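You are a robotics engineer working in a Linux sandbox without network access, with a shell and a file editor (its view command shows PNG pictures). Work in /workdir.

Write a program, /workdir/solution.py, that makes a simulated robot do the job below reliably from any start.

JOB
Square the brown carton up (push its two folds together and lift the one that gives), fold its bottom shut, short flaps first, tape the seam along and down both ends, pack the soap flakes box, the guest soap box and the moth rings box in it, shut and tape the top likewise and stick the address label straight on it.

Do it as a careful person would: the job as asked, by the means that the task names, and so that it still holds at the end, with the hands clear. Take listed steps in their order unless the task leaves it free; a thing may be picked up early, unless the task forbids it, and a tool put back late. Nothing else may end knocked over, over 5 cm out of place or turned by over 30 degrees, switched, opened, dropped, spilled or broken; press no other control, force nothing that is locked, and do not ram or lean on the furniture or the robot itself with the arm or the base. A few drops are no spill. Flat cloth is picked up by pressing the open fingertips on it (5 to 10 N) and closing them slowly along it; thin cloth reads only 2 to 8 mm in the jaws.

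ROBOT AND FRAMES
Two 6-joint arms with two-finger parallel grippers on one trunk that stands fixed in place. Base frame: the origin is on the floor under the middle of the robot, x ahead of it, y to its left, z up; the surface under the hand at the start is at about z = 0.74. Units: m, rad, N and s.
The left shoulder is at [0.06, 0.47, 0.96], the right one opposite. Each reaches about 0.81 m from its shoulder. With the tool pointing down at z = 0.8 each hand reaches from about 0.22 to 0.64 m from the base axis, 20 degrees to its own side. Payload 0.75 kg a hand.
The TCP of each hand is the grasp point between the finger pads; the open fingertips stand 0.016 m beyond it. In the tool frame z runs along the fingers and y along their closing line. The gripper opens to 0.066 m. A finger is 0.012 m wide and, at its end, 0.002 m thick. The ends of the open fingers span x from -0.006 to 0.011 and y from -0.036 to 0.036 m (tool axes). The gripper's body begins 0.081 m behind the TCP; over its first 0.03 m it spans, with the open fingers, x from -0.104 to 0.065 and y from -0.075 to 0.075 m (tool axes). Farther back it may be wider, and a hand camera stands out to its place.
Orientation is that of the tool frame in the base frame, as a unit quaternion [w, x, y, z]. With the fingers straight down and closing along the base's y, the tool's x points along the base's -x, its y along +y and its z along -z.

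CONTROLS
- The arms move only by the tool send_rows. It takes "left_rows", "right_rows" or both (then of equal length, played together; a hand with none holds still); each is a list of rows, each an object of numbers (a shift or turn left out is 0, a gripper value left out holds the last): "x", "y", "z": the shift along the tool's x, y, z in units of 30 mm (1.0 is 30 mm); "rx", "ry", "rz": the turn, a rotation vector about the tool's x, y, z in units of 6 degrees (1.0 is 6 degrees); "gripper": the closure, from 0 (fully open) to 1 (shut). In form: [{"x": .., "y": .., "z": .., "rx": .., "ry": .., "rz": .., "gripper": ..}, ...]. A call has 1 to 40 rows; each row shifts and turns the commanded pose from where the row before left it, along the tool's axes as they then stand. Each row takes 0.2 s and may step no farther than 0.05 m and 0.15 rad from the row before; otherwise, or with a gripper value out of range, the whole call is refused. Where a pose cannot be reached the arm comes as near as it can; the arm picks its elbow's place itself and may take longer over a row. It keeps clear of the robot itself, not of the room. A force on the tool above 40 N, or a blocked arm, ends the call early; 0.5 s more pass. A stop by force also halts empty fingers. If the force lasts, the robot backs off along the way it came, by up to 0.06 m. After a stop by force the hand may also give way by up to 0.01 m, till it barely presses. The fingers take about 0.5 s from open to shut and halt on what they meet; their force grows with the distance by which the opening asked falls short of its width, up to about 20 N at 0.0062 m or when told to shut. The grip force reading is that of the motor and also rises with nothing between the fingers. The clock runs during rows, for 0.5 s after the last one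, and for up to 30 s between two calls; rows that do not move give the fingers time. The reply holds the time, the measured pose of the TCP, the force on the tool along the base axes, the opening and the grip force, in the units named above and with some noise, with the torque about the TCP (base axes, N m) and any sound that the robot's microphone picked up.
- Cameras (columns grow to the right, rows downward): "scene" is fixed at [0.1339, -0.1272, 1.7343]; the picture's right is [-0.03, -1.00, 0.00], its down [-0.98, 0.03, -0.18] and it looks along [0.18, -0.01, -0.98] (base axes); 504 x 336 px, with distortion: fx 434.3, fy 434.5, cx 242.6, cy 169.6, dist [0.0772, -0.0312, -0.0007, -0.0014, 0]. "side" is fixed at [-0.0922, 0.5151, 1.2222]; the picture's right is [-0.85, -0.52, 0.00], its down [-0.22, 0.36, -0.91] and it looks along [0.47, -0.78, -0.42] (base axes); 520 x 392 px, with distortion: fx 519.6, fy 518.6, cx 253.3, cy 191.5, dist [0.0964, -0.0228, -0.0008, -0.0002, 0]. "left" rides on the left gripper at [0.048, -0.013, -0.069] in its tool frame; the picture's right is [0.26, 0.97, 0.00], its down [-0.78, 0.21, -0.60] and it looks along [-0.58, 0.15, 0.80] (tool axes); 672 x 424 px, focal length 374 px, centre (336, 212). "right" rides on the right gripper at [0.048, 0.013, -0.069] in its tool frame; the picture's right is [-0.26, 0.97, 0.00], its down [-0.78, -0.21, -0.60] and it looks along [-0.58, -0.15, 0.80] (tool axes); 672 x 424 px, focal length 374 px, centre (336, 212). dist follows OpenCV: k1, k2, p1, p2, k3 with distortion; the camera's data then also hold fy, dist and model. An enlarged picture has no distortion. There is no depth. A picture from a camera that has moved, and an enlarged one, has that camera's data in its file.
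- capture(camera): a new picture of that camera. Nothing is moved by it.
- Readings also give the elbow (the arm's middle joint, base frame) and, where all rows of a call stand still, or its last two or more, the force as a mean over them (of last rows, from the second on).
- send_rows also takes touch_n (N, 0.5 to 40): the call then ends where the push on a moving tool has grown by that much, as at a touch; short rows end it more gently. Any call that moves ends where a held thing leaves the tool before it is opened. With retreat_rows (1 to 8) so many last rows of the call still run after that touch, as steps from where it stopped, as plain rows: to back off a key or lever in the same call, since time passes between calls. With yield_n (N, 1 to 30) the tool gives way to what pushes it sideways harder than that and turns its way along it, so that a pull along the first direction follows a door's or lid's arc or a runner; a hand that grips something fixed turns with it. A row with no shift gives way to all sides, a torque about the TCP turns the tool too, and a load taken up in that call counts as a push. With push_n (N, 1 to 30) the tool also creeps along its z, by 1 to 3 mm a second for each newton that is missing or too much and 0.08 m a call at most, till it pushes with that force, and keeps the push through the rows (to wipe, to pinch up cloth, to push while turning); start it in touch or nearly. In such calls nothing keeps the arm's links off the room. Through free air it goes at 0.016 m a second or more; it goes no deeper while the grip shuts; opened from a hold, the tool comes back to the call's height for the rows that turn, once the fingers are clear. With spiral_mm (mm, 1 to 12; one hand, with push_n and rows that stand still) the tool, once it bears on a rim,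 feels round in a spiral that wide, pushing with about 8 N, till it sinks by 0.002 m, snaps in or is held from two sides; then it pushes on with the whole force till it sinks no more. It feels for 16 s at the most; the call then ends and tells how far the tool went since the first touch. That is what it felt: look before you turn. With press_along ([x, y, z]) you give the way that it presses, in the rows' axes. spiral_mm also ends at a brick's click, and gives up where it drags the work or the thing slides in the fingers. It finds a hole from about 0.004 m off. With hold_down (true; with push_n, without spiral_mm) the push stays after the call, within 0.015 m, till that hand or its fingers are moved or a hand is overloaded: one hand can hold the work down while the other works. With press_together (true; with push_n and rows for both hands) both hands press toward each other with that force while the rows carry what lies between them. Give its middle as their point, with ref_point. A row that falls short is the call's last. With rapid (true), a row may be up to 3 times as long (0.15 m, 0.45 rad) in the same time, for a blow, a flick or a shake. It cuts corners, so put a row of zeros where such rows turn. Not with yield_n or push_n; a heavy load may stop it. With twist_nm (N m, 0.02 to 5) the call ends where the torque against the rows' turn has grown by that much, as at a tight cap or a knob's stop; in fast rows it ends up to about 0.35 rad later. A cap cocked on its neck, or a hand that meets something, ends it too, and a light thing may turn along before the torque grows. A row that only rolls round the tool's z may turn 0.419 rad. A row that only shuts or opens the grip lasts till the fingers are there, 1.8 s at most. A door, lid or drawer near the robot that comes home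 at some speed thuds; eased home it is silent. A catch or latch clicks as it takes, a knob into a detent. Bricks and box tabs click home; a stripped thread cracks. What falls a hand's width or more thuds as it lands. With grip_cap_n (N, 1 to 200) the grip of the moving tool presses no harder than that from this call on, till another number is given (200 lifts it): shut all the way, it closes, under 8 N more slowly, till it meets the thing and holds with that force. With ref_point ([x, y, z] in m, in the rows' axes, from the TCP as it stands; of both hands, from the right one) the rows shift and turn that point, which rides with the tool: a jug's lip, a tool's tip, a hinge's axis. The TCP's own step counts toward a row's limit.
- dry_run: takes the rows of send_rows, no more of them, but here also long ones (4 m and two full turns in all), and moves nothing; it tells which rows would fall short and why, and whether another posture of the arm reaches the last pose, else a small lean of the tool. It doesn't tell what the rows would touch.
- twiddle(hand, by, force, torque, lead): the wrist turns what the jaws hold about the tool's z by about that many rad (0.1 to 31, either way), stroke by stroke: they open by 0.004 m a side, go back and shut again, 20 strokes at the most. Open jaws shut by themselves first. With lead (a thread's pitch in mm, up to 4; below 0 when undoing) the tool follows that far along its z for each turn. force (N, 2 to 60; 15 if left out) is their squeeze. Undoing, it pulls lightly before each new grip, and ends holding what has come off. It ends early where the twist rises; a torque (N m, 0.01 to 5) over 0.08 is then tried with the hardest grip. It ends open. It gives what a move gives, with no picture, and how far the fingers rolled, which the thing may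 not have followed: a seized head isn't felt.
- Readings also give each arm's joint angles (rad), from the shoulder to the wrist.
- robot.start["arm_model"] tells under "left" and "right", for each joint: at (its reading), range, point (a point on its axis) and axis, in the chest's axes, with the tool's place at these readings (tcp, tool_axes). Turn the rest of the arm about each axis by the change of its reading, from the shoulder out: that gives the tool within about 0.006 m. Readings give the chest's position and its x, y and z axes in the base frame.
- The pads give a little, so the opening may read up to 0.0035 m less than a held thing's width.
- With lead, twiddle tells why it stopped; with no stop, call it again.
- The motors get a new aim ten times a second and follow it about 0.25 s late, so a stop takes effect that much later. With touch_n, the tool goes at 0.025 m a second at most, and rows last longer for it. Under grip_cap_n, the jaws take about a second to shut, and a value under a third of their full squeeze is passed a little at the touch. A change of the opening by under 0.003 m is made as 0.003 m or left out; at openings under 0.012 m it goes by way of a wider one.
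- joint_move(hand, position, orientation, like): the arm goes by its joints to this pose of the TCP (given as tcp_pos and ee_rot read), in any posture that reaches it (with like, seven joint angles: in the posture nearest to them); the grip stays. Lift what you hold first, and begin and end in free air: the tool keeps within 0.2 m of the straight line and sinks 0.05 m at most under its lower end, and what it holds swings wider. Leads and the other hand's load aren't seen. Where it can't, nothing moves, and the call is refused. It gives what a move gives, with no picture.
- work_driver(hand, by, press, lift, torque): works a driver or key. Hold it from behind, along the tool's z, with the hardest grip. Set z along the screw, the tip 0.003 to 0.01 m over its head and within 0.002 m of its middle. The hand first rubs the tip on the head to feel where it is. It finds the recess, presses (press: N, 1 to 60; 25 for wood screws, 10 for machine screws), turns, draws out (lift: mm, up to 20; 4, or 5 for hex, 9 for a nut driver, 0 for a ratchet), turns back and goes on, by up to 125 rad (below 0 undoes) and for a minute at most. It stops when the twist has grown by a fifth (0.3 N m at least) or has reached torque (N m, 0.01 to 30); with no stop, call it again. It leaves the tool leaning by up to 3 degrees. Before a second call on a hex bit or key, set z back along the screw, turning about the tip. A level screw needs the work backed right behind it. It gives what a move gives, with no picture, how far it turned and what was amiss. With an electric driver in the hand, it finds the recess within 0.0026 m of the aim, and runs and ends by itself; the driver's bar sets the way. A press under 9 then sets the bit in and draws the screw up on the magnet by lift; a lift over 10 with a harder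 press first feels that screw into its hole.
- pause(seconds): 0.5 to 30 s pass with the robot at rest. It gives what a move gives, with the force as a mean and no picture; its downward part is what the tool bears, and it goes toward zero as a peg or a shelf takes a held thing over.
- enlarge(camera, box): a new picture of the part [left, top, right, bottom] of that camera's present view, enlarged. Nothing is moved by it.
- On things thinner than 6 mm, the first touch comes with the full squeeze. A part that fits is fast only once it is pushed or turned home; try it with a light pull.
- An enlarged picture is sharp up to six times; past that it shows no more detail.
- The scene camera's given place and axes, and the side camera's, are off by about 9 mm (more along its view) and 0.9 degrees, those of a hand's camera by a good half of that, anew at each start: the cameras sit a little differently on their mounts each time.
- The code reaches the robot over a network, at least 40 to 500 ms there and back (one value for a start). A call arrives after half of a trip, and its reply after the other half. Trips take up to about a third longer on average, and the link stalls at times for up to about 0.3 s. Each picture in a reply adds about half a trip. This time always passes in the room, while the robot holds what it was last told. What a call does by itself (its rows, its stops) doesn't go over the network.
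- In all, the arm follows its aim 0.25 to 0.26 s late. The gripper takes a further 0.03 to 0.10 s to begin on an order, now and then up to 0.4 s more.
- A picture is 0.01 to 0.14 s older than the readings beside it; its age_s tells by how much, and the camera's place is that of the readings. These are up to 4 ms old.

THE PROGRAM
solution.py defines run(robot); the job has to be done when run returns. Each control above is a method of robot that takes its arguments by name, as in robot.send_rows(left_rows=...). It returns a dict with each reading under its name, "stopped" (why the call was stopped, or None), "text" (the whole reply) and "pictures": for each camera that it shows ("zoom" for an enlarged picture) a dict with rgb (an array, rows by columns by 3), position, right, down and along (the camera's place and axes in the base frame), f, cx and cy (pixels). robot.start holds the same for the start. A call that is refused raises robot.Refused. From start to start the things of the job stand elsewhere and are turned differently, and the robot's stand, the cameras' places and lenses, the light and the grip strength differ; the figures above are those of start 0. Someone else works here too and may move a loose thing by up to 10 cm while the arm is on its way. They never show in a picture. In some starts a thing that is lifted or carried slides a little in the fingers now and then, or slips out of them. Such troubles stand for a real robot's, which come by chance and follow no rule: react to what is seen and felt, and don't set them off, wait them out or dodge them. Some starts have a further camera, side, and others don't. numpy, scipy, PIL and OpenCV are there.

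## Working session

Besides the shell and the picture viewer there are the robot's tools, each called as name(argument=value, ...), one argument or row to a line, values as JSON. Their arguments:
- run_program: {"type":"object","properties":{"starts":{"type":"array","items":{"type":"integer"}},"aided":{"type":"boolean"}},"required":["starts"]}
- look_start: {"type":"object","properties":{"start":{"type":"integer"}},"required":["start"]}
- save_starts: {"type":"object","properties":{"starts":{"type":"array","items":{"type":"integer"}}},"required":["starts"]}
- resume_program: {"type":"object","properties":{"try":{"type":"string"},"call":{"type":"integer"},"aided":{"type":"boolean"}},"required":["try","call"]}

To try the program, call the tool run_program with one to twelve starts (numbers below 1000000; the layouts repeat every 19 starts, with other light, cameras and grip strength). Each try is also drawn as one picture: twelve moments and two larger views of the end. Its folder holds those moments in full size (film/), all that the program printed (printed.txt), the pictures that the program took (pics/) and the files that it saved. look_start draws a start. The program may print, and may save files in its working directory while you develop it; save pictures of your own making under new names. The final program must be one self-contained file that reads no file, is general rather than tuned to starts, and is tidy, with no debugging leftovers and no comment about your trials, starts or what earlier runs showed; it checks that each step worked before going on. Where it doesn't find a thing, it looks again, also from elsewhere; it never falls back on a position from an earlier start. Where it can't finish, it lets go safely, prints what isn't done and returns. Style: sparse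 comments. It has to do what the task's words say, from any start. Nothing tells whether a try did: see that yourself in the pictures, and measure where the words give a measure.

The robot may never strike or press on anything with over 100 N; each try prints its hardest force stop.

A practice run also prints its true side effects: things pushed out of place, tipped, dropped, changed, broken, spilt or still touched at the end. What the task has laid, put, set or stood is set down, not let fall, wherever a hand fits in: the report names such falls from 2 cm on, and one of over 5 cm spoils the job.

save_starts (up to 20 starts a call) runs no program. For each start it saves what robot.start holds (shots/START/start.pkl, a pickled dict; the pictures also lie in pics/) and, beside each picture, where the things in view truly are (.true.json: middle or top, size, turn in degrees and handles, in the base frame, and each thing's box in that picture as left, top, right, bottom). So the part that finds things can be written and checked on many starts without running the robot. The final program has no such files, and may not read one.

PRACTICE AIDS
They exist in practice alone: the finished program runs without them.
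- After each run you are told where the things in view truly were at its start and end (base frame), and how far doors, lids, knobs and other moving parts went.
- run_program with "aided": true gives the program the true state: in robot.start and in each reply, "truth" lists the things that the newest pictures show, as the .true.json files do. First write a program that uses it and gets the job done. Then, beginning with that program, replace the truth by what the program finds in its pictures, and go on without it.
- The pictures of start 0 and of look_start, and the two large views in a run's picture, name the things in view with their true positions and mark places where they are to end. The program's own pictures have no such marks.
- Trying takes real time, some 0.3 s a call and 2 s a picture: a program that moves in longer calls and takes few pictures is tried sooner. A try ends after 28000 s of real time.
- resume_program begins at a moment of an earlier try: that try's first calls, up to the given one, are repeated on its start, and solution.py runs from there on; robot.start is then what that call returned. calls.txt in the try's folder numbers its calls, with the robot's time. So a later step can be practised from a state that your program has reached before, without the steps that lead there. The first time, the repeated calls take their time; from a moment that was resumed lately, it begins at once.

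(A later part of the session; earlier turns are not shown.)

```bash
cd /workdir; ls; ls src tools; wc -l src/*
```

```text
cal_dev.json
pics
runs
shots
solution.py
src
start0
tools
view
src:
base0.py
box.py
carton.py
carton_v1.py
e1.py
e2.py
e3.py
e4.py
e5.py
e6.py
geo.py
gun.py
lib.py
lib_old.py

tools:
b.sh
ba.py
dv.py
fake.py
fric.py
kfit.py
last.sh
lay.py
mk.py
mk.sh
mont.py
pr.sh
show.sh
t1.py
  112 src/base0.py
    8 src/box.py
   93 src/carton.py
   93 src/carton_v1.py
   12 src/e1.py
   17 src/e2.py
   32 src/e3.py
   20 src/e4.py
    5 src/e5.py
   21 src/e6.py
   14 src/geo.py
   27 src/gun.py
  212 src/lib.py
  170 src/lib_old.py
  836 total
```

```bash
cd /workdir; cat src/lib.py
```

```text
import numpy as np, json, pickle, cv2, math
from scipy.spatial.transform import Rotation as Ro
np.set_printoptions(precision=4,suppress=True,linewidth=160)
A=np.array
def R_of(q): return Ro.from_quat([q[1],q[2],q[3],q[0]]).as_matrix()
def rot(axis,deg):
    a=A(axis,float); return Ro.from_rotvec(a/np.linalg.norm(a)*np.radians(deg)).as_matrix()
def unit(v): v=A(v,float); return v/np.linalg.norm(v)
def frame(z,y):
    z=unit(z); y=A(y,float); y=unit(y-z*(y@z)); return np.column_stack([np.cross(y,z),y,z])
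def frame_x(z,x):
    z=unit(z); x=A(x,float); x=unit(x-z*(x@z)); return np.column_stack([x,np.cross(z,x),z])
def sin(d): return math.sin(math.radians(d))
def cos(d): return math.cos(math.radians(d))
DOWN=np.diag([-1.,1,-1]); X,Y,Z=np.eye(3)
SH={'left':A([0.06,0.47,0.96]),'right':A([0.06,-0.47,0.96])}
SG={'left':-1,'right':1}; WALLS=[]
LO=A([-3.054,-1.815,0.035,-3.054,-1.8326,-3.054]); HI=A([3.054,1.2217,3.1067,3.054,2.199,3.054])
def Rz(a): c,s=math.cos(a),math.sin(a); return A([[c,-s,0],[s,c,0],[0,0,1.]])
def Ry(a): c,s=math.cos(a),math.sin(a); return A([[c,0,s],[0,1.,0],[-s,0,c]])
def q6(q): return A([q[0],q[1],q[3],q[4],q[5],q[6]])
def fk(h,q):
    g=SG[h]; U=Rz(g*q[0])@Ry(q[1]); e=SH[h]+U@[0.06,0,0.3]; B=U@Ry(q[2]); w=e+0.3*B[:,2]
    R=B@Rz(g*q[3])@Ry(q[4])@Rz(g*q[5]); return w+0.2*R[:,2],R
def ik(h,p,R,flip=False):
    g=SG[h]; w=p-0.2*R[:,2]-SH[h]; a=math.atan2(w[1],w[0]); r=math.hypot(w[0],w[1]); d=math.hypot(r,w[2]); L=math.hypot(.06,.3)
    if d>L+0.3-1e-4 or d<0.03: return None
    q2=math.atan2(r,w[2])-math.acos((L*L+d*d-.09)/(2*L*d))-math.atan2(.06,.3)
    q3=math.pi-math.acos((L*L+.09-d*d)/(2*L*.3))+math.atan2(.06,.3)
    M=(Rz(a)@Ry(q2+q3)).T@R; f=-1 if flip else 1
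    q5=f*math.acos(np.clip(M[2,2],-1,1)); q4=math.atan2(f*M[1,2],f*M[0,2]); q7=math.atan2(f*M[2,1],-f*M[2,0])
    return A([g*a,q2,q3,g*q4,q5,g*q7])
def ik_near(h,p,R,q0):
    c=[ik(h,p,R,f) for f in (0,1)]
    if c[0] is None: return None
    c=[q0+(q-q0+np.pi)%(2*np.pi)-np.pi for q in c]
    return min(c,key=lambda q:np.abs(q-q0).sum())
def okq(q,m=0.05): return q is not None and np.all(q>LO+m) and np.all(q<HI-m)
CAM={'left':(A([0.048,-0.013,-0.069]),A([[0.26,0.97,0],[-0.78,0.21,-0.6],[-0.58,0.15,0.8]]).T),
     'right':(A([0.048,0.013,-0.069]),A([[-0.26,0.97,0],[-0.78,-0.21,-0.6],[-0.58,-0.15,0.8]]).T)}
def look(h,eye,at,xhint):
    t,C=CAM[h]; R=frame_x(unit(A(at)-eye),xhint)
    ax=np.cross(unit(C[:,2]),Z); R=R@Ro.from_rotvec(unit(ax)*math.acos(unit(C[:,2])[2])).as_matrix()
    return A(eye)-R@t,R
def quat(R): x,y,z,w=Ro.from_matrix(R).as_quat(); return [float(w),float(x),float(y),float(z)]
def proj(pic,P):
    P=np.atleast_2d(P)-pic['position']; x=P@pic['right']/(P@pic['along']); y=P@pic['down']/(P@pic['along'])
    if 'dist' in pic:
        k1,k2,p1,p2,k3=pic['dist']; r2=x*x+y*y; g=1+k1*r2+k2*r2*r2
        x,y=x*g+2*p1*x*y+p2*(r2+2*x*x),y*g+p1*(r2+2*y*y)+2*p2*x*y
    return np.column_stack([pic['cx']+pic['f']*x,pic['cy']+pic.get('fy',pic['f'])*y])
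def lerp(a,b,n):
    w=Ro.from_matrix(a[1].T@b[1]).as_rotvec()
    return [(a[0]+(b[0]-a[0])*k/n,a[1]@Ro.from_rotvec(w*k/n).as_matrix()) for k in range(1,n+1)]
def ease(start,path):
    t=lerp(([start]+path)[-2],path[-1],8); return path[:-1]+[t[4],t[6],t[7]]
def tip(P,R,y=0): return A(P,float)-R@[0.003,y,0.016],R
class Counted:
    def __init__(s,r,b): s.r=r; s.b=b; s.Refused=r.Refused
    def __getattr__(s,k):
        def f(**kw):
            r=getattr(s.r,k)(**kw); s.b.n+=1; open('texts.txt','a').write(f'--- {s.b.n} {k}\n'+r['text']+'\n'); return r
        return f
def posture(h,poses,q0):
    best=(-9,-9,None)
    for flip in (0,1):
        q=first=ik(h,*poses[0],flip); m=9
        for g in [poses[0]]+[g for a,b in zip(poses,poses[1:]) for g in lerp(a,b,max(1,math.ceil(gap(a,b))))]:
            q=None if q is None else ik_near(h,*g,q)
            if q is None: m=-8; break
            m=min(m,(q-LO).min(),(HI-q).min(),abs(q[4])-0.1)
        score=min(m,0.25)-0.01*np.abs(first-q0).sum() if first is not None else -8
        if score>best[0]: best=(score,m,first)
    return best[1:]
DEAD=A([3.4,15.,7.5,4.,5.,4.])*1e-3
def sag(q): return A([0,-0.012-0.057*(0.06*math.cos(q[1])+0.3*math.sin(q[1])),-0.006,0,0,0])
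def jac(h,q):
    p,R=fk(h,q); J=np.zeros((6,6))
    for i in range(6):
        d=q.copy(); d[i]+=1e-5; p2,R2=fk(h,d); J[:3,i]=(p2-p)/1e-5; J[3:,i]=Ro.from_matrix(R2@R.T).as_rotvec()/1e-5
    return J
def gap(a,b): return max(np.linalg.norm(a[0]-b[0])/0.048,Ro.from_matrix(a[1].T@b[1]).magnitude()/0.145)
class Bot:
    KEEP=('cmd','goal','qg','bias','fr','mem','lost')
    def __init__(s,robot,cal):
        s.r=Counted(robot,s); s.n=0; s.states={}; s.mem={}; s.last=robot.start; s.truth={}; s.cal={h:A(v) for h,v in cal.items()}
        s.note(s.last)
        if 'left_tcp_pos' not in s.last: s.note(s.r.pause(seconds=0.5))
        s.cmd={}; s.goal={}; s.qg={}; s.bias={}; s.fr={}; s.lost={}; s.log=[]
        for h in SH: s.sync(h)
        if RESUME:
            n,d,T=pickle.loads(RESUME); s.n+=n; s.__dict__.update(d); s.truth={**T,**s.truth}
        else:
            for h in SH: s.anchor(h)
        global BOT; BOT=s
    def mark(s,tag):
        s.note(s.r.pause(seconds=0.5)); s.states[tag]=pickle.loads(pickle.dumps((s.n,{k:getattr(s,k) for k in s.KEEP},s.truth))); print('MARK',tag,s.n)
        pickle.dump(s.states,open('states.pkl','wb'))
    def sync(s,h):
        s.cmd[h]=s.read(h); s.goal[h]=s.pose(h); s.qg[h]=s.q(h); s.bias[h]=np.zeros(6); s.fr[h]=np.zeros(6); s.lost[h]=True
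    def anchor(s,h):
        q=s.q(h); p,R=fk(h,q-s.cal[h][:6]+sag(q))
        s.note(s.r.joint_move(hand=h,position=list(map(float,p)),orientation=quat(R),like=list(s.last[h+'_joint angles'])))
        s.sync(h); s.cmd[h]=(p,R); s.lost[h]=False
    def note(s,r):
        if 'left_tcp_pos' in r: s.last=r
        if r.get('stopped') and not getattr(s,'inplay',0):
            print('STOP idle',r['stopped'])
            for h in SH: s.sync(h)
        for t in r.get('truth',[]) or []: s.truth[t['name']]=t
        return r
    def read(s,h): return A(s.last[h+'_tcp_pos']),R_of(s.last[h+'_ee_rot'])
    def q(s,h):
        q0=q6(s.last[h+'_joint angles']); q=ik_near(h,*s.read(h),q0)
        return (q if q is not None and np.abs(q-q0).max()<0.03 else q0)+s.cal[h][:6]
    def pose(s,h): return fk(h,s.q(h))
    def force(s,h): return A(s.last[h+'_wrist_force'])
    def aim(s,h,P,Q):
        q=ik_near(h,P,Q,s.qg[h])
        if not okq(q,0): raise RuntimeError(f'unreachable {h} {P} {q}')
        s.fr[h]=np.clip(s.fr[h]+(q-s.qg[h])/0.003,-1,1); s.qg[h]=q; s.goal[h]=(P,Q)
        return fk(h,q-s.cal[h][:6]+sag(q)+DEAD*s.fr[h]+s.bias[h])
    def play(s,paths,grips={},**kw):
        n=max(len(p) for p in paths.values()); rows={h:[] for h in paths}
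        for i in range(n):
            aims={h:s.aim(h,*p[min(i,len(p)-1)]) for h,p in paths.items()}
            k=max(1,math.ceil(max(gap(s.cmd[h],aims[h]) for h in paths)))
            for h in paths:
                for p,R in lerp(s.cmd[h],aims[h],k):
                    p0,R0=s.cmd[h]
                    row=dict(zip(('x','y','z','rx','ry','rz'),map(float,[*R0.T@(p-p0)/0.03,*np.degrees(Ro.from_matrix(R0.T@R).as_rotvec())/6])))
                    if h in grips: row['gripper']=float(grips[h])
                    rows[h].append(row); s.cmd[h]=(p,R)
        for i in range(0,len(rows[h]),40):
            s.inplay=1; r=s.note(s.r.send_rows(**{h+'_rows':v[i:i+40] for h,v in rows.items()},**kw)); s.inplay=0
            extra=[l for l in r['text'].split('\n') if not l.startswith(('left_','right_','chest','clock','left joints','right joints','stops so far','stopped in'))]
            if extra: print('TEXT',[l[:200] for l in extra])
            if 'hand out of reach' in r['text']: r['stopped']=r['stopped'] or 'short'
            if r['stopped']:
                print('STOP',r['stopped'][:90])
                for h in paths: s.sync(h)
                break
        return r
    def move(s,step=0.04,turn=0.12,grips={},kw={},**goals):
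        n=1
        for h,(p,R) in goals.items():
            p0,R0=s.goal[h]
            n=max(n,math.ceil(np.linalg.norm(p-p0)/step),math.ceil(Ro.from_matrix(R0.T@R).magnitude()/turn))
        return s.play({h:ease(s.goal[h],lerp(s.goal[h],(A(p,float),R),n)) for h,(p,R) in goals.items()},grips,**kw)
    def by(s,h,d,**kw): return s.move(**{h:(s.goal[h][0]+d,s.goal[h][1])},**kw)
    def grip(s,h,g,**kw): return s.play({h:[s.goal[h]]},{h:g},**kw)
    def jmove(s,**goals):
        qs={}
        for h,g in goals.items():
            if len(g)==6: q=A(g)
            else:
                q=ik(h,*g)
                if not okq(q,0): raise RuntimeError(f'unreachable {h} {g[0]} {q}')
            if s.lost[h]: s.anchor(h)
            qs[h]=q; s.bias[h]=np.zeros(6)
        n=1
        while True:
            paths={h:[fk(h,s.qg[h]+(q-s.qg[h])*k/n) for k in range(n+1)] for h,q in qs.items()}
            if all(gap(a,b)<0.85 for p in paths.values() for a,b in zip(p,p[1:])): break
            n+=1
        return s.play({h:ease(p[0],p[1:]) for h,p in paths.items()})
    def goto(s,h,*poses):
        if len(poses[0])==6: q=A(poses[0])
        else:
            m,q=posture(h,poses,s.qg[h])
            if m<0.02: raise RuntimeError(f'no posture {h} {m} {poses[0][0]} {q}')
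        s.fr[h]=np.clip((q-s.q(h))/0.01,-1,1); qc=q-s.cal[h][:6]+sag(q)+DEAD*s.fr[h]; p,R=fk(h,qc)
        r=s.note(s.r.joint_move(hand=h,position=list(map(float,p)),orientation=quat(R),like=list(map(float,np.insert(qc,2,0)))))
        if r['stopped']: return r
        s.cmd[h]=(p,R); s.goal[h]=fk(h,q); s.qg[h]=q; s.bias[h]=np.zeros(6); s.lost[h]=False
        if np.abs(s.q(h)-q).max()>0.05: print('POSTURE',h,q,s.q(h))
        return r
    def settle(s,*hs,n=3,tol=0.0012):
        for k in range(n):
            off=[h for h in hs if np.linalg.norm(s.goal[h][0]-s.pose(h)[0])>tol]
            if not off: break
            for h in off:
                e=s.qg[h]-s.q(h); e[np.abs(e)<0.001]=0; back=e*s.fr[h]<0
                s.bias[h]=s.bias[h]+e*np.where(back,0.5,0.9); s.fr[h]=np.where(back,np.sign(e)*0.8,s.fr[h])
            s.play({h:[s.goal[h]] for h in off})
    def rep(s,h,tag=''):
        p,R=s.pose(h); c,C=s.goal[h]
        print(f"{tag} {h[0]} t={s.last['clock']} p={p.round(3)} e={((p-c)*1000).round(0)} r={np.degrees(Ro.from_matrix(R@C.T).as_rotvec()).round(1)} F={s.force(h)} w={s.last[h+'_width']} g={s.last[h+'_grasp_force']}")
    def cap(s,c): return s.note(s.r.capture(camera=c))['pictures'][c]
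    def zoom(s,c,box):
        W,H={'scene':(504,336),'side':(520,392)}.get(c,(672,424))
        box=A(box,float); box[[0,2]]+=max(0,-box[0])-max(0,box[2]-W); box[[1,3]]+=max(0,-box[1])-max(0,box[3]-H)
        return s.note(s.r.enlarge(camera=c,box=[int(b) for b in box]))['pictures']['zoom']
    def zat(s,c,P,r):
        if not hasattr(s,'cams'): s.cams={}
        if c not in s.cams: s.cams[c]=s.cap(c)
        pic=s.cams[c]; u,v=proj(pic,P)[0]; k=min(160,r*pic['f']/np.linalg.norm(P-pic['position']))
        return s.zoom(c,[u-1.4*k,v-k,u+1.4*k,v+k])
def st(b,tag='',cams=('scene',),at=None,r=0.2):
    T={}
    for c in cams:
        if at is not None and c in('scene','side'): b.zat(c,A(at),r)
        else: b.cap(c)
    for t in b.note(b.r.pause(seconds=0.5))['truth']: T[t['name']]=t
    c=T.get('brown carton') or {}
    T={n:t for n,t in T.items() if n not in('brown carton left wall','brown carton back wall') or 'brown carton right wall' not in T}
    i=T.get('brown carton inside') or {}
    print(tag,'| C',c.get('centre'),c.get('yaw'),c.get('tilt'),'| in',i.get('top'),i.get('yaw'),'|',' '.join(f"{''.join(w[0] for w in n.split()[2:4]).upper()}={t['now']:.1f}" for n,t in sorted(T.items()) if 'now' in t))
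    return T
def cframe(b):
    t=b.truth['brown carton inside']; Q=rot(Z,t['yaw']); O=A(t['top'])+Q@[0,0.042,0]; O[2]=0.74
    return O,Q
```

```bash
cd /workdir; cat src/carton.py src/gun.py src/e6.py src/geo.py; cat tools/b.sh tools/fake.py
```

```text
def hold(b,h,free=None,g=0.8):
    p,R=b.pose(h); P,Q=b.goal[h]; e=np.r_[P+Q[:,2]*0.016-p-R[:,2]*0.016,Ro.from_matrix(Q@R.T).as_rotvec()]
    if free is not None: e[:3]-=free*(e[:3]@free)
    b.bias[h]=b.bias[h]+g*np.linalg.solve(jac(h,b.q(h)),e)
def slant(out,deg): return frame_x(-Z*cos(deg)-out*sin(deg),out*cos(deg)-Z*sin(deg))
def at(P,R,local): return A(P,float)-R@A(local,float),R
def square(b,O,Q):
    ex=Q[:,0]; P=lambda x,z: O+Q@[x,0,z]; ip=np.interp
    def L(a,gap=0,up=0):
        lean=ip(a,[25,85],[3,52])
        return at(P(-0.105-gap,0.0005+0.009*sin(lean)+up),slant(-ex,lean),[-0.001,0,0.016])
    def R(a,gap=0,up=0):
        c=A([0.213+0.147*cos(a),0.004+0.147*sin(a)]); c=c+gap*unit(c); d=ip(a,[20,70],[0.0025,0.005])
        return at(P(c[0]-0.105,c[1]+up),slant(ex,ip(a,[30,90],[30,-10])),[-0.001-0.42*d,0,0.016-d])
    b.goto('right',R(2,0.012,0.055),R(2),R(40),R(100)); b.goto('left',L(2,0.01,0.06),L(2),L(100))
    b.move(left=L(2,0.006,0.012),right=R(2,0.01,0.012),step=0.02); b.move(left=L(2,0.006),right=R(2,0.01),step=0.004)
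    b.move(left=L(2),right=R(2,-0.012),step=0.005)
    for a,sq in((8,0.012),(20,0.01),(32,0.008)):
        hold(b,'left',Z); hold(b,'right',ex); b.move(left=L(a),right=R(a,-sq),step=0.008)
    for h in SH: b.bias[h]=np.zeros(6)
    return L,R
def turn(b,c0,c1,ex,deg,off,tilt,half,look_):
    """half: half sizes (horizontal, vertical) at the start; off: grip point; tilt(t): lean about the tips' line"""
    ey=np.cross(Z,ex); w0=Z if abs(deg)==90 else ey
    def pose(h,t,gap,up=0):
        M=rot(ex,deg*t); out=SG[h]*ex; w=M@w0; n=np.cross(ex,w); c=c0+(c1-c0)*t
        c[2]=0.74+half[0]*abs(sin(deg*t))+half[1]*abs(cos(deg*t))+up
        R=frame(-out*cos(tilt(t))-n*sin(tilt(t)),w*side[h]); k=-0.001 if R[:,0]@out>0 else 0.008
        return at(c+M@off+out*(0.108+gap),R,[0.0035+(k-0.0035)*min(1,abs(tilt(t))/5),0,0.016])
    T=np.linspace(0,1,1+abs(deg)//6); side={}
    for h in SH:
        best=[]
        for side[h] in(1,-1):
            P=[pose(h,t,0.02) for t in T]; m=posture(h,P,b.qg[h])[0]; best.append((m,side[h]))
        print(h,best); side[h]=max(best)[1]
        b.goto(h,pose(h,0,0.05,0.15),*[pose(h,t,0,0.015) for t in T])
    b.move(**{h:pose(h,0,0.025) for h in SH},grips={h:0 for h in SH},step=0.025)
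    b.move(**{h:pose(h,0,-0.007) for h in SH},step=0.005); b.rep('left'); b.rep('right'); look_('grip')
    b.move(**{h:pose(h,0,-0.007,0.02) for h in SH},step=0.008)
    b.play({h:[pose(h,t,-0.007,0.02) for t in T[1:len(T)//2]] for h in SH}); look_('half')
    b.play({h:[pose(h,t,-0.007,0.02) for t in T[len(T)//2:]] for h in SH}); b.rep('left'); b.rep('right'); look_('turned')
    b.move(**{h:pose(h,1,-0.007,0) for h in SH},step=0.004); look_('down')
    b.move(**{h:pose(h,1,0.025) for h in SH},step=0.008); look_('free')
def stand_frame(b):
    T=b.truth; w={n:A(T['brown carton '+n+' wall']['centre']) for n in('left','right','back')}
    c=(w['left']+w['right'])/2; ex=w['right']-w['left']; ex[2]=0; ex=unit(ex if ex[1]<0 else -ex)
    return c+0.048*Z,np.column_stack([ex,np.cross(Z,ex),Z])
def up(g,d): return g[0]+d*Z,g[1]
def shift(g,d): return g[0]+d,g[1]
def pick(b,h,options):
    return max(options,key=lambda f:min(posture(h,f[1],b.qg[h])[0],0.3)-0.02*np.abs(posture(h,f[1],b.qg[h])[1]-b.qg[h]).sum() if posture(h,f[1],b.qg[h])[1] is not None else -9)[0]
def close(b,O,Q,look_,a0=46,stage=None):
    WALLS[:]=O,Q; ex,ey=Q[:,0],Q[:,1]; ip=np.interp; lin=lambda a,c,n: np.linspace(a,c,n+1)[1:]
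    def F(u,a,r,off,t):
        half,dz=(0.1065,-0.0035) if abs(u@ex)>0.5 else (0.0765,0); d=0.0017+off
        return O+t+u*(half-r*sin(a)+d*cos(a))+Z*(dz+r*cos(a)+d*sin(a))
    def straddle(u,lean,t,s):
        R=frame(-Z*cos(lean)-u*sin(lean),s*u)
        return lambda a,off=0: at(F(u,a,0.066*cos(lean)-0.0055,off,t),R,[0.0035,-s*0.034,0.016])
    Ls=pick(b,'left',[(f,[f(a0,0.03),f(90)]) for f in(straddle(-ex,45,0.01*ey,s) for s in(1,-1))])
    def Ra(a,off=0,dx=0,lean=12): return at(F(ex,a,0.055,off,0.022*ey-dx*ex),frame(-Z*cos(lean)-ex*sin(lean),-ex),[0.0035,-0.033,0.016])
    if stage is None:
        b.goto('left',up(Ls(a0,0.02),0.05),Ls(a0),Ls(90)); b.goto('right',up(Ra(0,0.015,0,25),0.04),Ra(0),Ra(90),Ra(90,0,0.02,0))
        b.move(left=Ls(a0,0.008),right=Ra(0,0.012),grips={'left':0,'right':0},step=0.025)
        b.play({'left':[Ls(a) for a in lin(a0,97,8)]}); look_('straddle'); b.rep('left')
        out=[Ls(70,0.005),up(Ls(50,0.03),0.01)]; O=O-0.004*ex
        b.move(right=Ra(0),step=0.006)
        b.play({'right':[Ra(a) for a in lin(0,92,13)]}); look_('rb'); b.rep('left'); b.rep('right')
        b.move(right=Ra(92,0,0.0185),step=0.005); b.move(right=Ra(98,0,0.022,0),step=0.005,turn=0.05); look_('span'); b.rep('right')
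        b.move(left=shift(b.goal['left'],-0.03*ex+0.02*Z),step=0.01); b.rep('right'); look_('spanned'); b.mark('spanned')
    def pinch(s):
        def f(a,lead=0,back=0):
            R=frame(ex,s*(ey*cos(a+lead)-Z*sin(a+lead))); return tip(F(-ey,a,0.058,-0.0017,-(0.083+back)*ex),R)
        return f
    if stage!='one':
        Ln=pick(b,'left',[(f,[f(0,0,0.06),f(0),f(40),f(72,14)]) for f in map(pinch,(1,-1))])
        b.move(left=shift(b.goal['left'],-0.05*ex+0.06*Z)); b.goto('left',Ln(0,0,0.07),Ln(0),Ln(40),Ln(72,14)); b.move(left=Ln(0),step=0.02,grips={'left':0.2})
        b.grip('left',1); look_('pinched'); b.rep('left')
        for As in(lin(0,12,3),lin(12,24,3),lin(24,48,5),lin(48,72,5)):
            b.play({'left':[Ln(a,min(a,14)) for a in As]}); look_(f'l{As[-1]}'); b.rep('left'); print(b.last['left_moment'])
        b.play({'left':[Ln(a) for a in lin(72,42,4)]}); b.grip('left',0.6); b.move(left=Ln(42,0,0.06),step=0.02); look_('let go')
        b.mark('one')
    Lt=pick(b,'left',[(f,[f(35,0.03),f(90)]) for f in(straddle(-ey,42,-0.01*ex,s) for s in(1,-1))])
    def push(x): R=frame_x(unit(-Z*0.77-ex*0.61-ey*0.18),x); return lambda a,off=0: tip(F(ey,a,0.057,off+0.003,0.0*ex),R)
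    b.by('left',-0.07*ey); b.goto('left',shift(Lt(35,0.04),-0.14*ex+0.03*Z),Lt(35,0.04),Lt(90)); b.move(left=Lt(30,0.03),grips={'left':0}); b.move(left=Lt(33,0.004),step=0.012)
    b.play({'left':[Lt(a) for a in lin(33,62,5)]}); look_('straddle1'); b.rep('left')
    b.play({'left':[Lt(a) for a in lin(62,98,6)]}); look_('straddle2'); b.rep('left'); O=O-0.004*ey
    b.by('right',0.02*Z,step=0.01); b.move(right=Ra(90,0.1,-0.05,30),grips={'right':1}); look_('out')
    Rf=pick(b,'right',[(f,[shift(f(0,0.03),0.1*ex+0.05*Z),f(0),f(90)]) for f in map(push,(Z,-Z))])
    b.goto('right',shift(Rf(0,0.03),0.12*ex+0.06*Z),Rf(0),Rf(90)); b.move(right=shift(Rf(0,0.03),0.02*Z)); b.move(right=Rf(0,0.012),step=0.02)
    for As in(lin(-10,20,5),lin(20,50,5),lin(50,96,7)):
        b.play({'right':[Rf(a) for a in As]}); look_(f'far{As[-1]}'); b.rep('right')
    b.move(left=Lt(50,0.03),right=up(Rf(65),0.06),step=0.012); look_('closed')
def gun(b,tag,pic=True):
    p,R=b.pose('right')
    if pic: b.zat('side',p+R[:,2]*0.17,0.14)
    else: b.note(b.r.pause(seconds=0.5))
    g=b.truth.get('red tape gun')
    if g is None: b.cap('right'); g=b.truth['red tape gun']
    c=R.T@(A(g['centre'])-p)*1000; h=R.T@(A(g['handles'][0])-p)*1000; d=c-h
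    sw=math.degrees(math.atan2(-d[0],d[2])); ip=math.degrees(math.atan2(d[1],math.hypot(d[0],d[2])))-10.6
    print(tag,'in tool: h',h.round(0),'swing',round(sw,1),'inplane',round(ip,1))
    if np.linalg.norm(h)>50: return 20
    if pic: b.mem['gun']=(sw,h/1000)
    return sw
def gun_at(b,P,phi,pull=-Y):
    sw,h=b.mem['gun']; S=rot(Y,-sw)
    R=frame(-Z*cos(phi)-pull*sin(phi),-pull*cos(phi)+Z*sin(phi))@S.T
    return A(P)-R@(h+S@[0,-0.035,0.2345]),R
def take_gun(b,G,yaw):
    Q=rot(Z,yaw)
    R=frame_x(-Z,Q[:,0]*-1); p=G+Q@[-0.088,-0.0175,0.008]
    b.jmove(right=(p+0.15*Z,R)); b.move(right=(p+0.06*Z,R))
    b.move(right=(p,R),step=0.02)
    b.grip('right',1)
    def arc(a): return p+Q[:,0]*0.235*(1-cos(a))+Z*(0.235*sin(a)-0.029*(1-cos(a))),R
    b.play({'right':[arc(a) for a in np.linspace(0,80,14)[1:]]})
    p=A([0.47,-0.48,1.02]); a=gun(b,'align')+4
    b.move(right=(p,rot(Y,-a)@DOWN),turn=0.06)
    b.move(right=(A([0.38,-0.45,1.08]),DOWN),turn=0.1); gun(b,'vertical')
def closed_frame(b):
    T=b.truth; t=T['brown carton']; Q=rot(Z,t['yaw']); O=A(t['centre'])+Q@[0,0.0765,0]; O[2]=t['centre'][2]+0.048
    return O,Q
def run(robot):
    b=Bot(robot,CAL); fake='fake' in str(type(robot)).lower(); lin=lambda a,c,n: np.linspace(a,c,n+1)[1:]
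    b.cap('scene'); O,Q=closed_frame(b); ex,ey=Q[:,0],Q[:,1]; P=lambda x,y,z: O+Q@[x,y,z]; WALLS[:]=O,Q; print(O,ex)
    look_=lambda t,c=('side',): st(b,t,c,P(0.03,0,0.0),0.15)
    RH=frame(-Z*cos(42)+ex*sin(42),ey); H=lambda z: tip(P(-0.075,0,z),RH)
    if STAGE=='closed':
        b.by('right',0.08*Z+0.12*ex); b.goto('right',(A([0.3,-0.42,1.0]),DOWN)); b.grip('right',0)
        take_gun(b,A([0.376,-0.464,0.769]),2)
        b.by('left',0.08*Z-0.04*ex); b.goto('left',H(0.1),H(0)); b.move(left=H(0.05)); b.move(left=H(-0.008),step=0.008); b.rep('left'); look_('held')
        if fake: b.mem['gun']=(7.6,A([0,0,0.005]))
        b.goto('right',gun_at(b,P(0.25,0,0.0),-45,-ex),gun_at(b,P(0.12,0,-0.045),-45,-ex),gun_at(b,P(0,0,0.015),-20,-ex)); gun(b,'tilted'); b.mark('ready')
    G=lambda x,z,al: gun_at(b,P(x,0,z),-al,-ex)
    b.move(right=G(0.135,-0.045,48),step=0.025); look_('near')
    for x in(0.12,0.11,0.095):
        b.move(right=G(x,-0.045,48),step=0.005); b.rep('right'); gun(b,f'wall{x}',0); look_('wall')
    b.move(right=G(0.1,0.0,45),step=0.008); b.rep('right'); look_('edge')
    b.play({'right':[G(0.1-0.015*sin(t)*0,0.012*sin(t),45-20*t/90) for t in lin(0,90,5)]}); b.move(right=G(0.08,0.0,20),step=0.006); b.rep('right'); look_('top')
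    b.move(right=G(0.0,0.0,20),step=0.01); b.rep('right'); gun(b,'mid',0); look_('mid',('side','scene')); print([k for k in b.truth if 'carton' not in k]); b.mark('mid')
def block(lo,hi,step=0.014):
    g=[np.linspace(a,c,max(2,math.ceil((c-a)/step)+1)) for a,c in zip(lo,hi)]
    P=np.stack(np.meshgrid(*g),-1).reshape(-1,3)
    return P[((P==A(lo))|(P==A(hi))).any(1)]
def hand_points(h,width):
    P=[block((-0.033,-0.075,-0.1),(0.027,0.075,-0.075)),block((0.035,SG[h]*0.013-0.011,-0.088),(0.057,SG[h]*0.013+0.011,-0.068)),
       block((-0.104,-0.022,-0.125),(-0.055,0.022,-0.085)),block((-0.055,-0.02,-0.125),(-0.03,0.02,-0.1)),block((-0.033,-0.035,-0.225),(0.03,0.035,-0.1),0.02)]
    for d in np.linspace(0,0.084,8):
        k=min(d,0.064); x0,x1=-0.001-0.42*k,0.008+0.31*k
        P.append([(x,s*(width/2+y),0.016-d) for s in(-1,1) for x in np.linspace(x0,x1,3) for y in(0.087*k,0.002+0.42*k)])
    return np.vstack(P)
def arm_points(h,q,width):
    p,R=fk(h,q); w=p-0.2*R[:,2]; e=SH[h]+Rz(SG[h]*q[0])@Ry(q[1])@[0.06,0,0.3]
    return p+hand_points(h,width)@R.T,np.linspace(w,e,12)
#!/bin/bash
cd /workdir; python3 tools/mk.py "$@" && python3 tools/fake.py
# offline kinematic dry run of solution.py: fake.py [run:tag]   (truth frozen at what the resume state / start 6 holds)
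import sys,os,pickle,numpy as np,traceback
from scipy.spatial import cKDTree
os.chdir('/workdir'); G={'__name__':'x'}; src=open('solution.py').read(); geo=open('src/geo.py').read(); os.makedirs('/tmp/fake',exist_ok=True); os.chdir('/tmp/fake')
exec(compile(src,'solution.py','exec'),G)
if 'arm_points' not in G: exec(geo,G)
globals().update({k:v for k,v in G.items() if k[0]!='_'})
class Fake:
    class Refused(Exception): pass
    def __init__(s):
        s.w={'left':.066,'right':.066}; s.seen=set(); s.tr=[]
        if RESUME: n,d,T=pickle.loads(RESUME); s.q={h:d['qg'][h]-A(CAL[h][:6]) for h in SH}; s.c=dict(d['cmd']); s.w.update(d['mem'].get('w',{}))
        else:
            S=pickle.load(open('/workdir/shots/6/start.pkl','rb')); s.q={h:q6(S[h+'_joint angles']) for h in SH}; s.c={h:fk(h,s.q[h]) for h in SH}
            import json,glob
            for f in glob.glob('/workdir/shots/6/**/*.true.json',recursive=True):
                d=json.load(open(f)); s.tr+=d if isinstance(d,list) else d['things']
        s.start=s.reply()
    def reply(s):
        r={'text':'','stopped':None,'clock':0,'truth':s.tr}
        pic=dict(position=A([0,0,2.]),right=X,down=Y,along=-Z,f=400,cx=200,cy=200,rgb=np.zeros((336,504,3),np.uint8)); r['pictures']={c:pic for c in('scene','side','left','right','zoom')}
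        for h in SH:
            p,R=fk(h,s.q[h]); r.update({h+'_tcp_pos':p,h+'_ee_rot':quat(R),h+'_joint angles':list(np.insert(s.q[h],2,0)),h+'_wrist_force':[0,0,0],h+'_mean force':[0,0,0],h+'_moment':[0,0,0],h+'_width':s.w[h],h+'_grasp_force':0})
        return r
    def check(s):
        line=[f.lineno for f in traceback.extract_stack() if f.filename=='solution.py' and f.name not in('f','play','move','by','grip','goto','jmove','<lambda>')][-1]
        qt={h:G['BOT'].qg[h] if 0 else s.q[h]+A(CAL[h][:6]) for h in SH}; P={h:arm_points(h,qt[h],s.w[h]) for h in SH}
        def say(k,v): 
            if (line,k) not in s.seen or v<s.low[line,k]-0.003: s.seen.add((line,k)); s.__dict__.setdefault('low',{})[line,k]=v; W[line,k]=v
        T=cKDTree(P['left'][0]); d=min(T.query(P['right'][0])[0].min(),T.query(P['right'][1])[0].min()-.04,cKDTree(P['right'][0]).query(P['left'][1])[0].min()-.04)
        if d<0.025: say('hands',d)
        for h in SH:
            p=arm_points(h,s.q[h],s.w[h])[0]; k=np.maximum(p[:,0]-0.175,p[:,2]-0.832).min()
            if k<0.012: say(h+' keepout',k)
            p=P[h][0]; far=np.linalg.norm(p-fk(h,qt[h])[0],axis=1)>0.055
            if p[far,2].min()<0.748: say(h+' table',p[far,2].min()-0.74)
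            if WALLS:
                d=np.abs((p[far]-WALLS[0]+0.048*Z)@WALLS[1])-[0.108,0.078,0.048]; d=(np.linalg.norm(np.maximum(d,0),axis=1)+np.minimum(d.max(1),0)).min()
                if d<0.008: say(h+' walls',d)
            m=min((s.q[h]-LO).min(),(HI-s.q[h]).min())
            if m<0.06: say(h+' limit',m)
    def send_rows(s,left_rows=(),right_rows=(),**kw):
        for i in range(max(len(left_rows),len(right_rows))):
            for h,rows in(('left',left_rows),('right',right_rows)):
                if rows:
                    r=rows[i]; p,R=s.c[h]; s.c[h]=p+R@A([r['x'],r['y'],r['z']])*.03,R@Ro.from_rotvec(np.radians(6*A([r['rx'],r['ry'],r['rz']]))).as_matrix()
                    q=ik_near(h,*s.c[h],s.q[h]); assert q is not None,'reach'; s.q[h]=q-sag(q)
                    if 'gripper' in r: s.w[h]=.066*(1-r['gripper'])
            s.check()
        return s.reply()
    def joint_move(s,hand,position,orientation,like):
        s.c[hand]=A(position),R_of(orientation); q=ik_near(hand,*s.c[hand],q6(like)); q0=s.q[hand]
        for t in np.linspace(0,1,10): s.q[hand]=q0+(q-sag(q)-q0)*t; s.check() if 'BOT' in G else 0
        return s.reply()
    def __getattr__(s,k):
        if k in('pause','capture','enlarge'): return lambda **kw: s.reply()
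        raise AttributeError(k)
W={}; G['print']=lambda *a,**k:None
try: G['run'](Fake()); print('fake ok')
except Exception as e: print('FAKE FAIL',[ (f.lineno,f.line[:90]) for f in traceback.extract_tb(e.__traceback__) if f.filename=='solution.py'][:2],repr(e)[:200])
L=src.split('\n')
for (l,k),v in W.items(): print(f'{k} {v*1000:.0f} @{l}: {L[l-1].strip()[:100]}')
```

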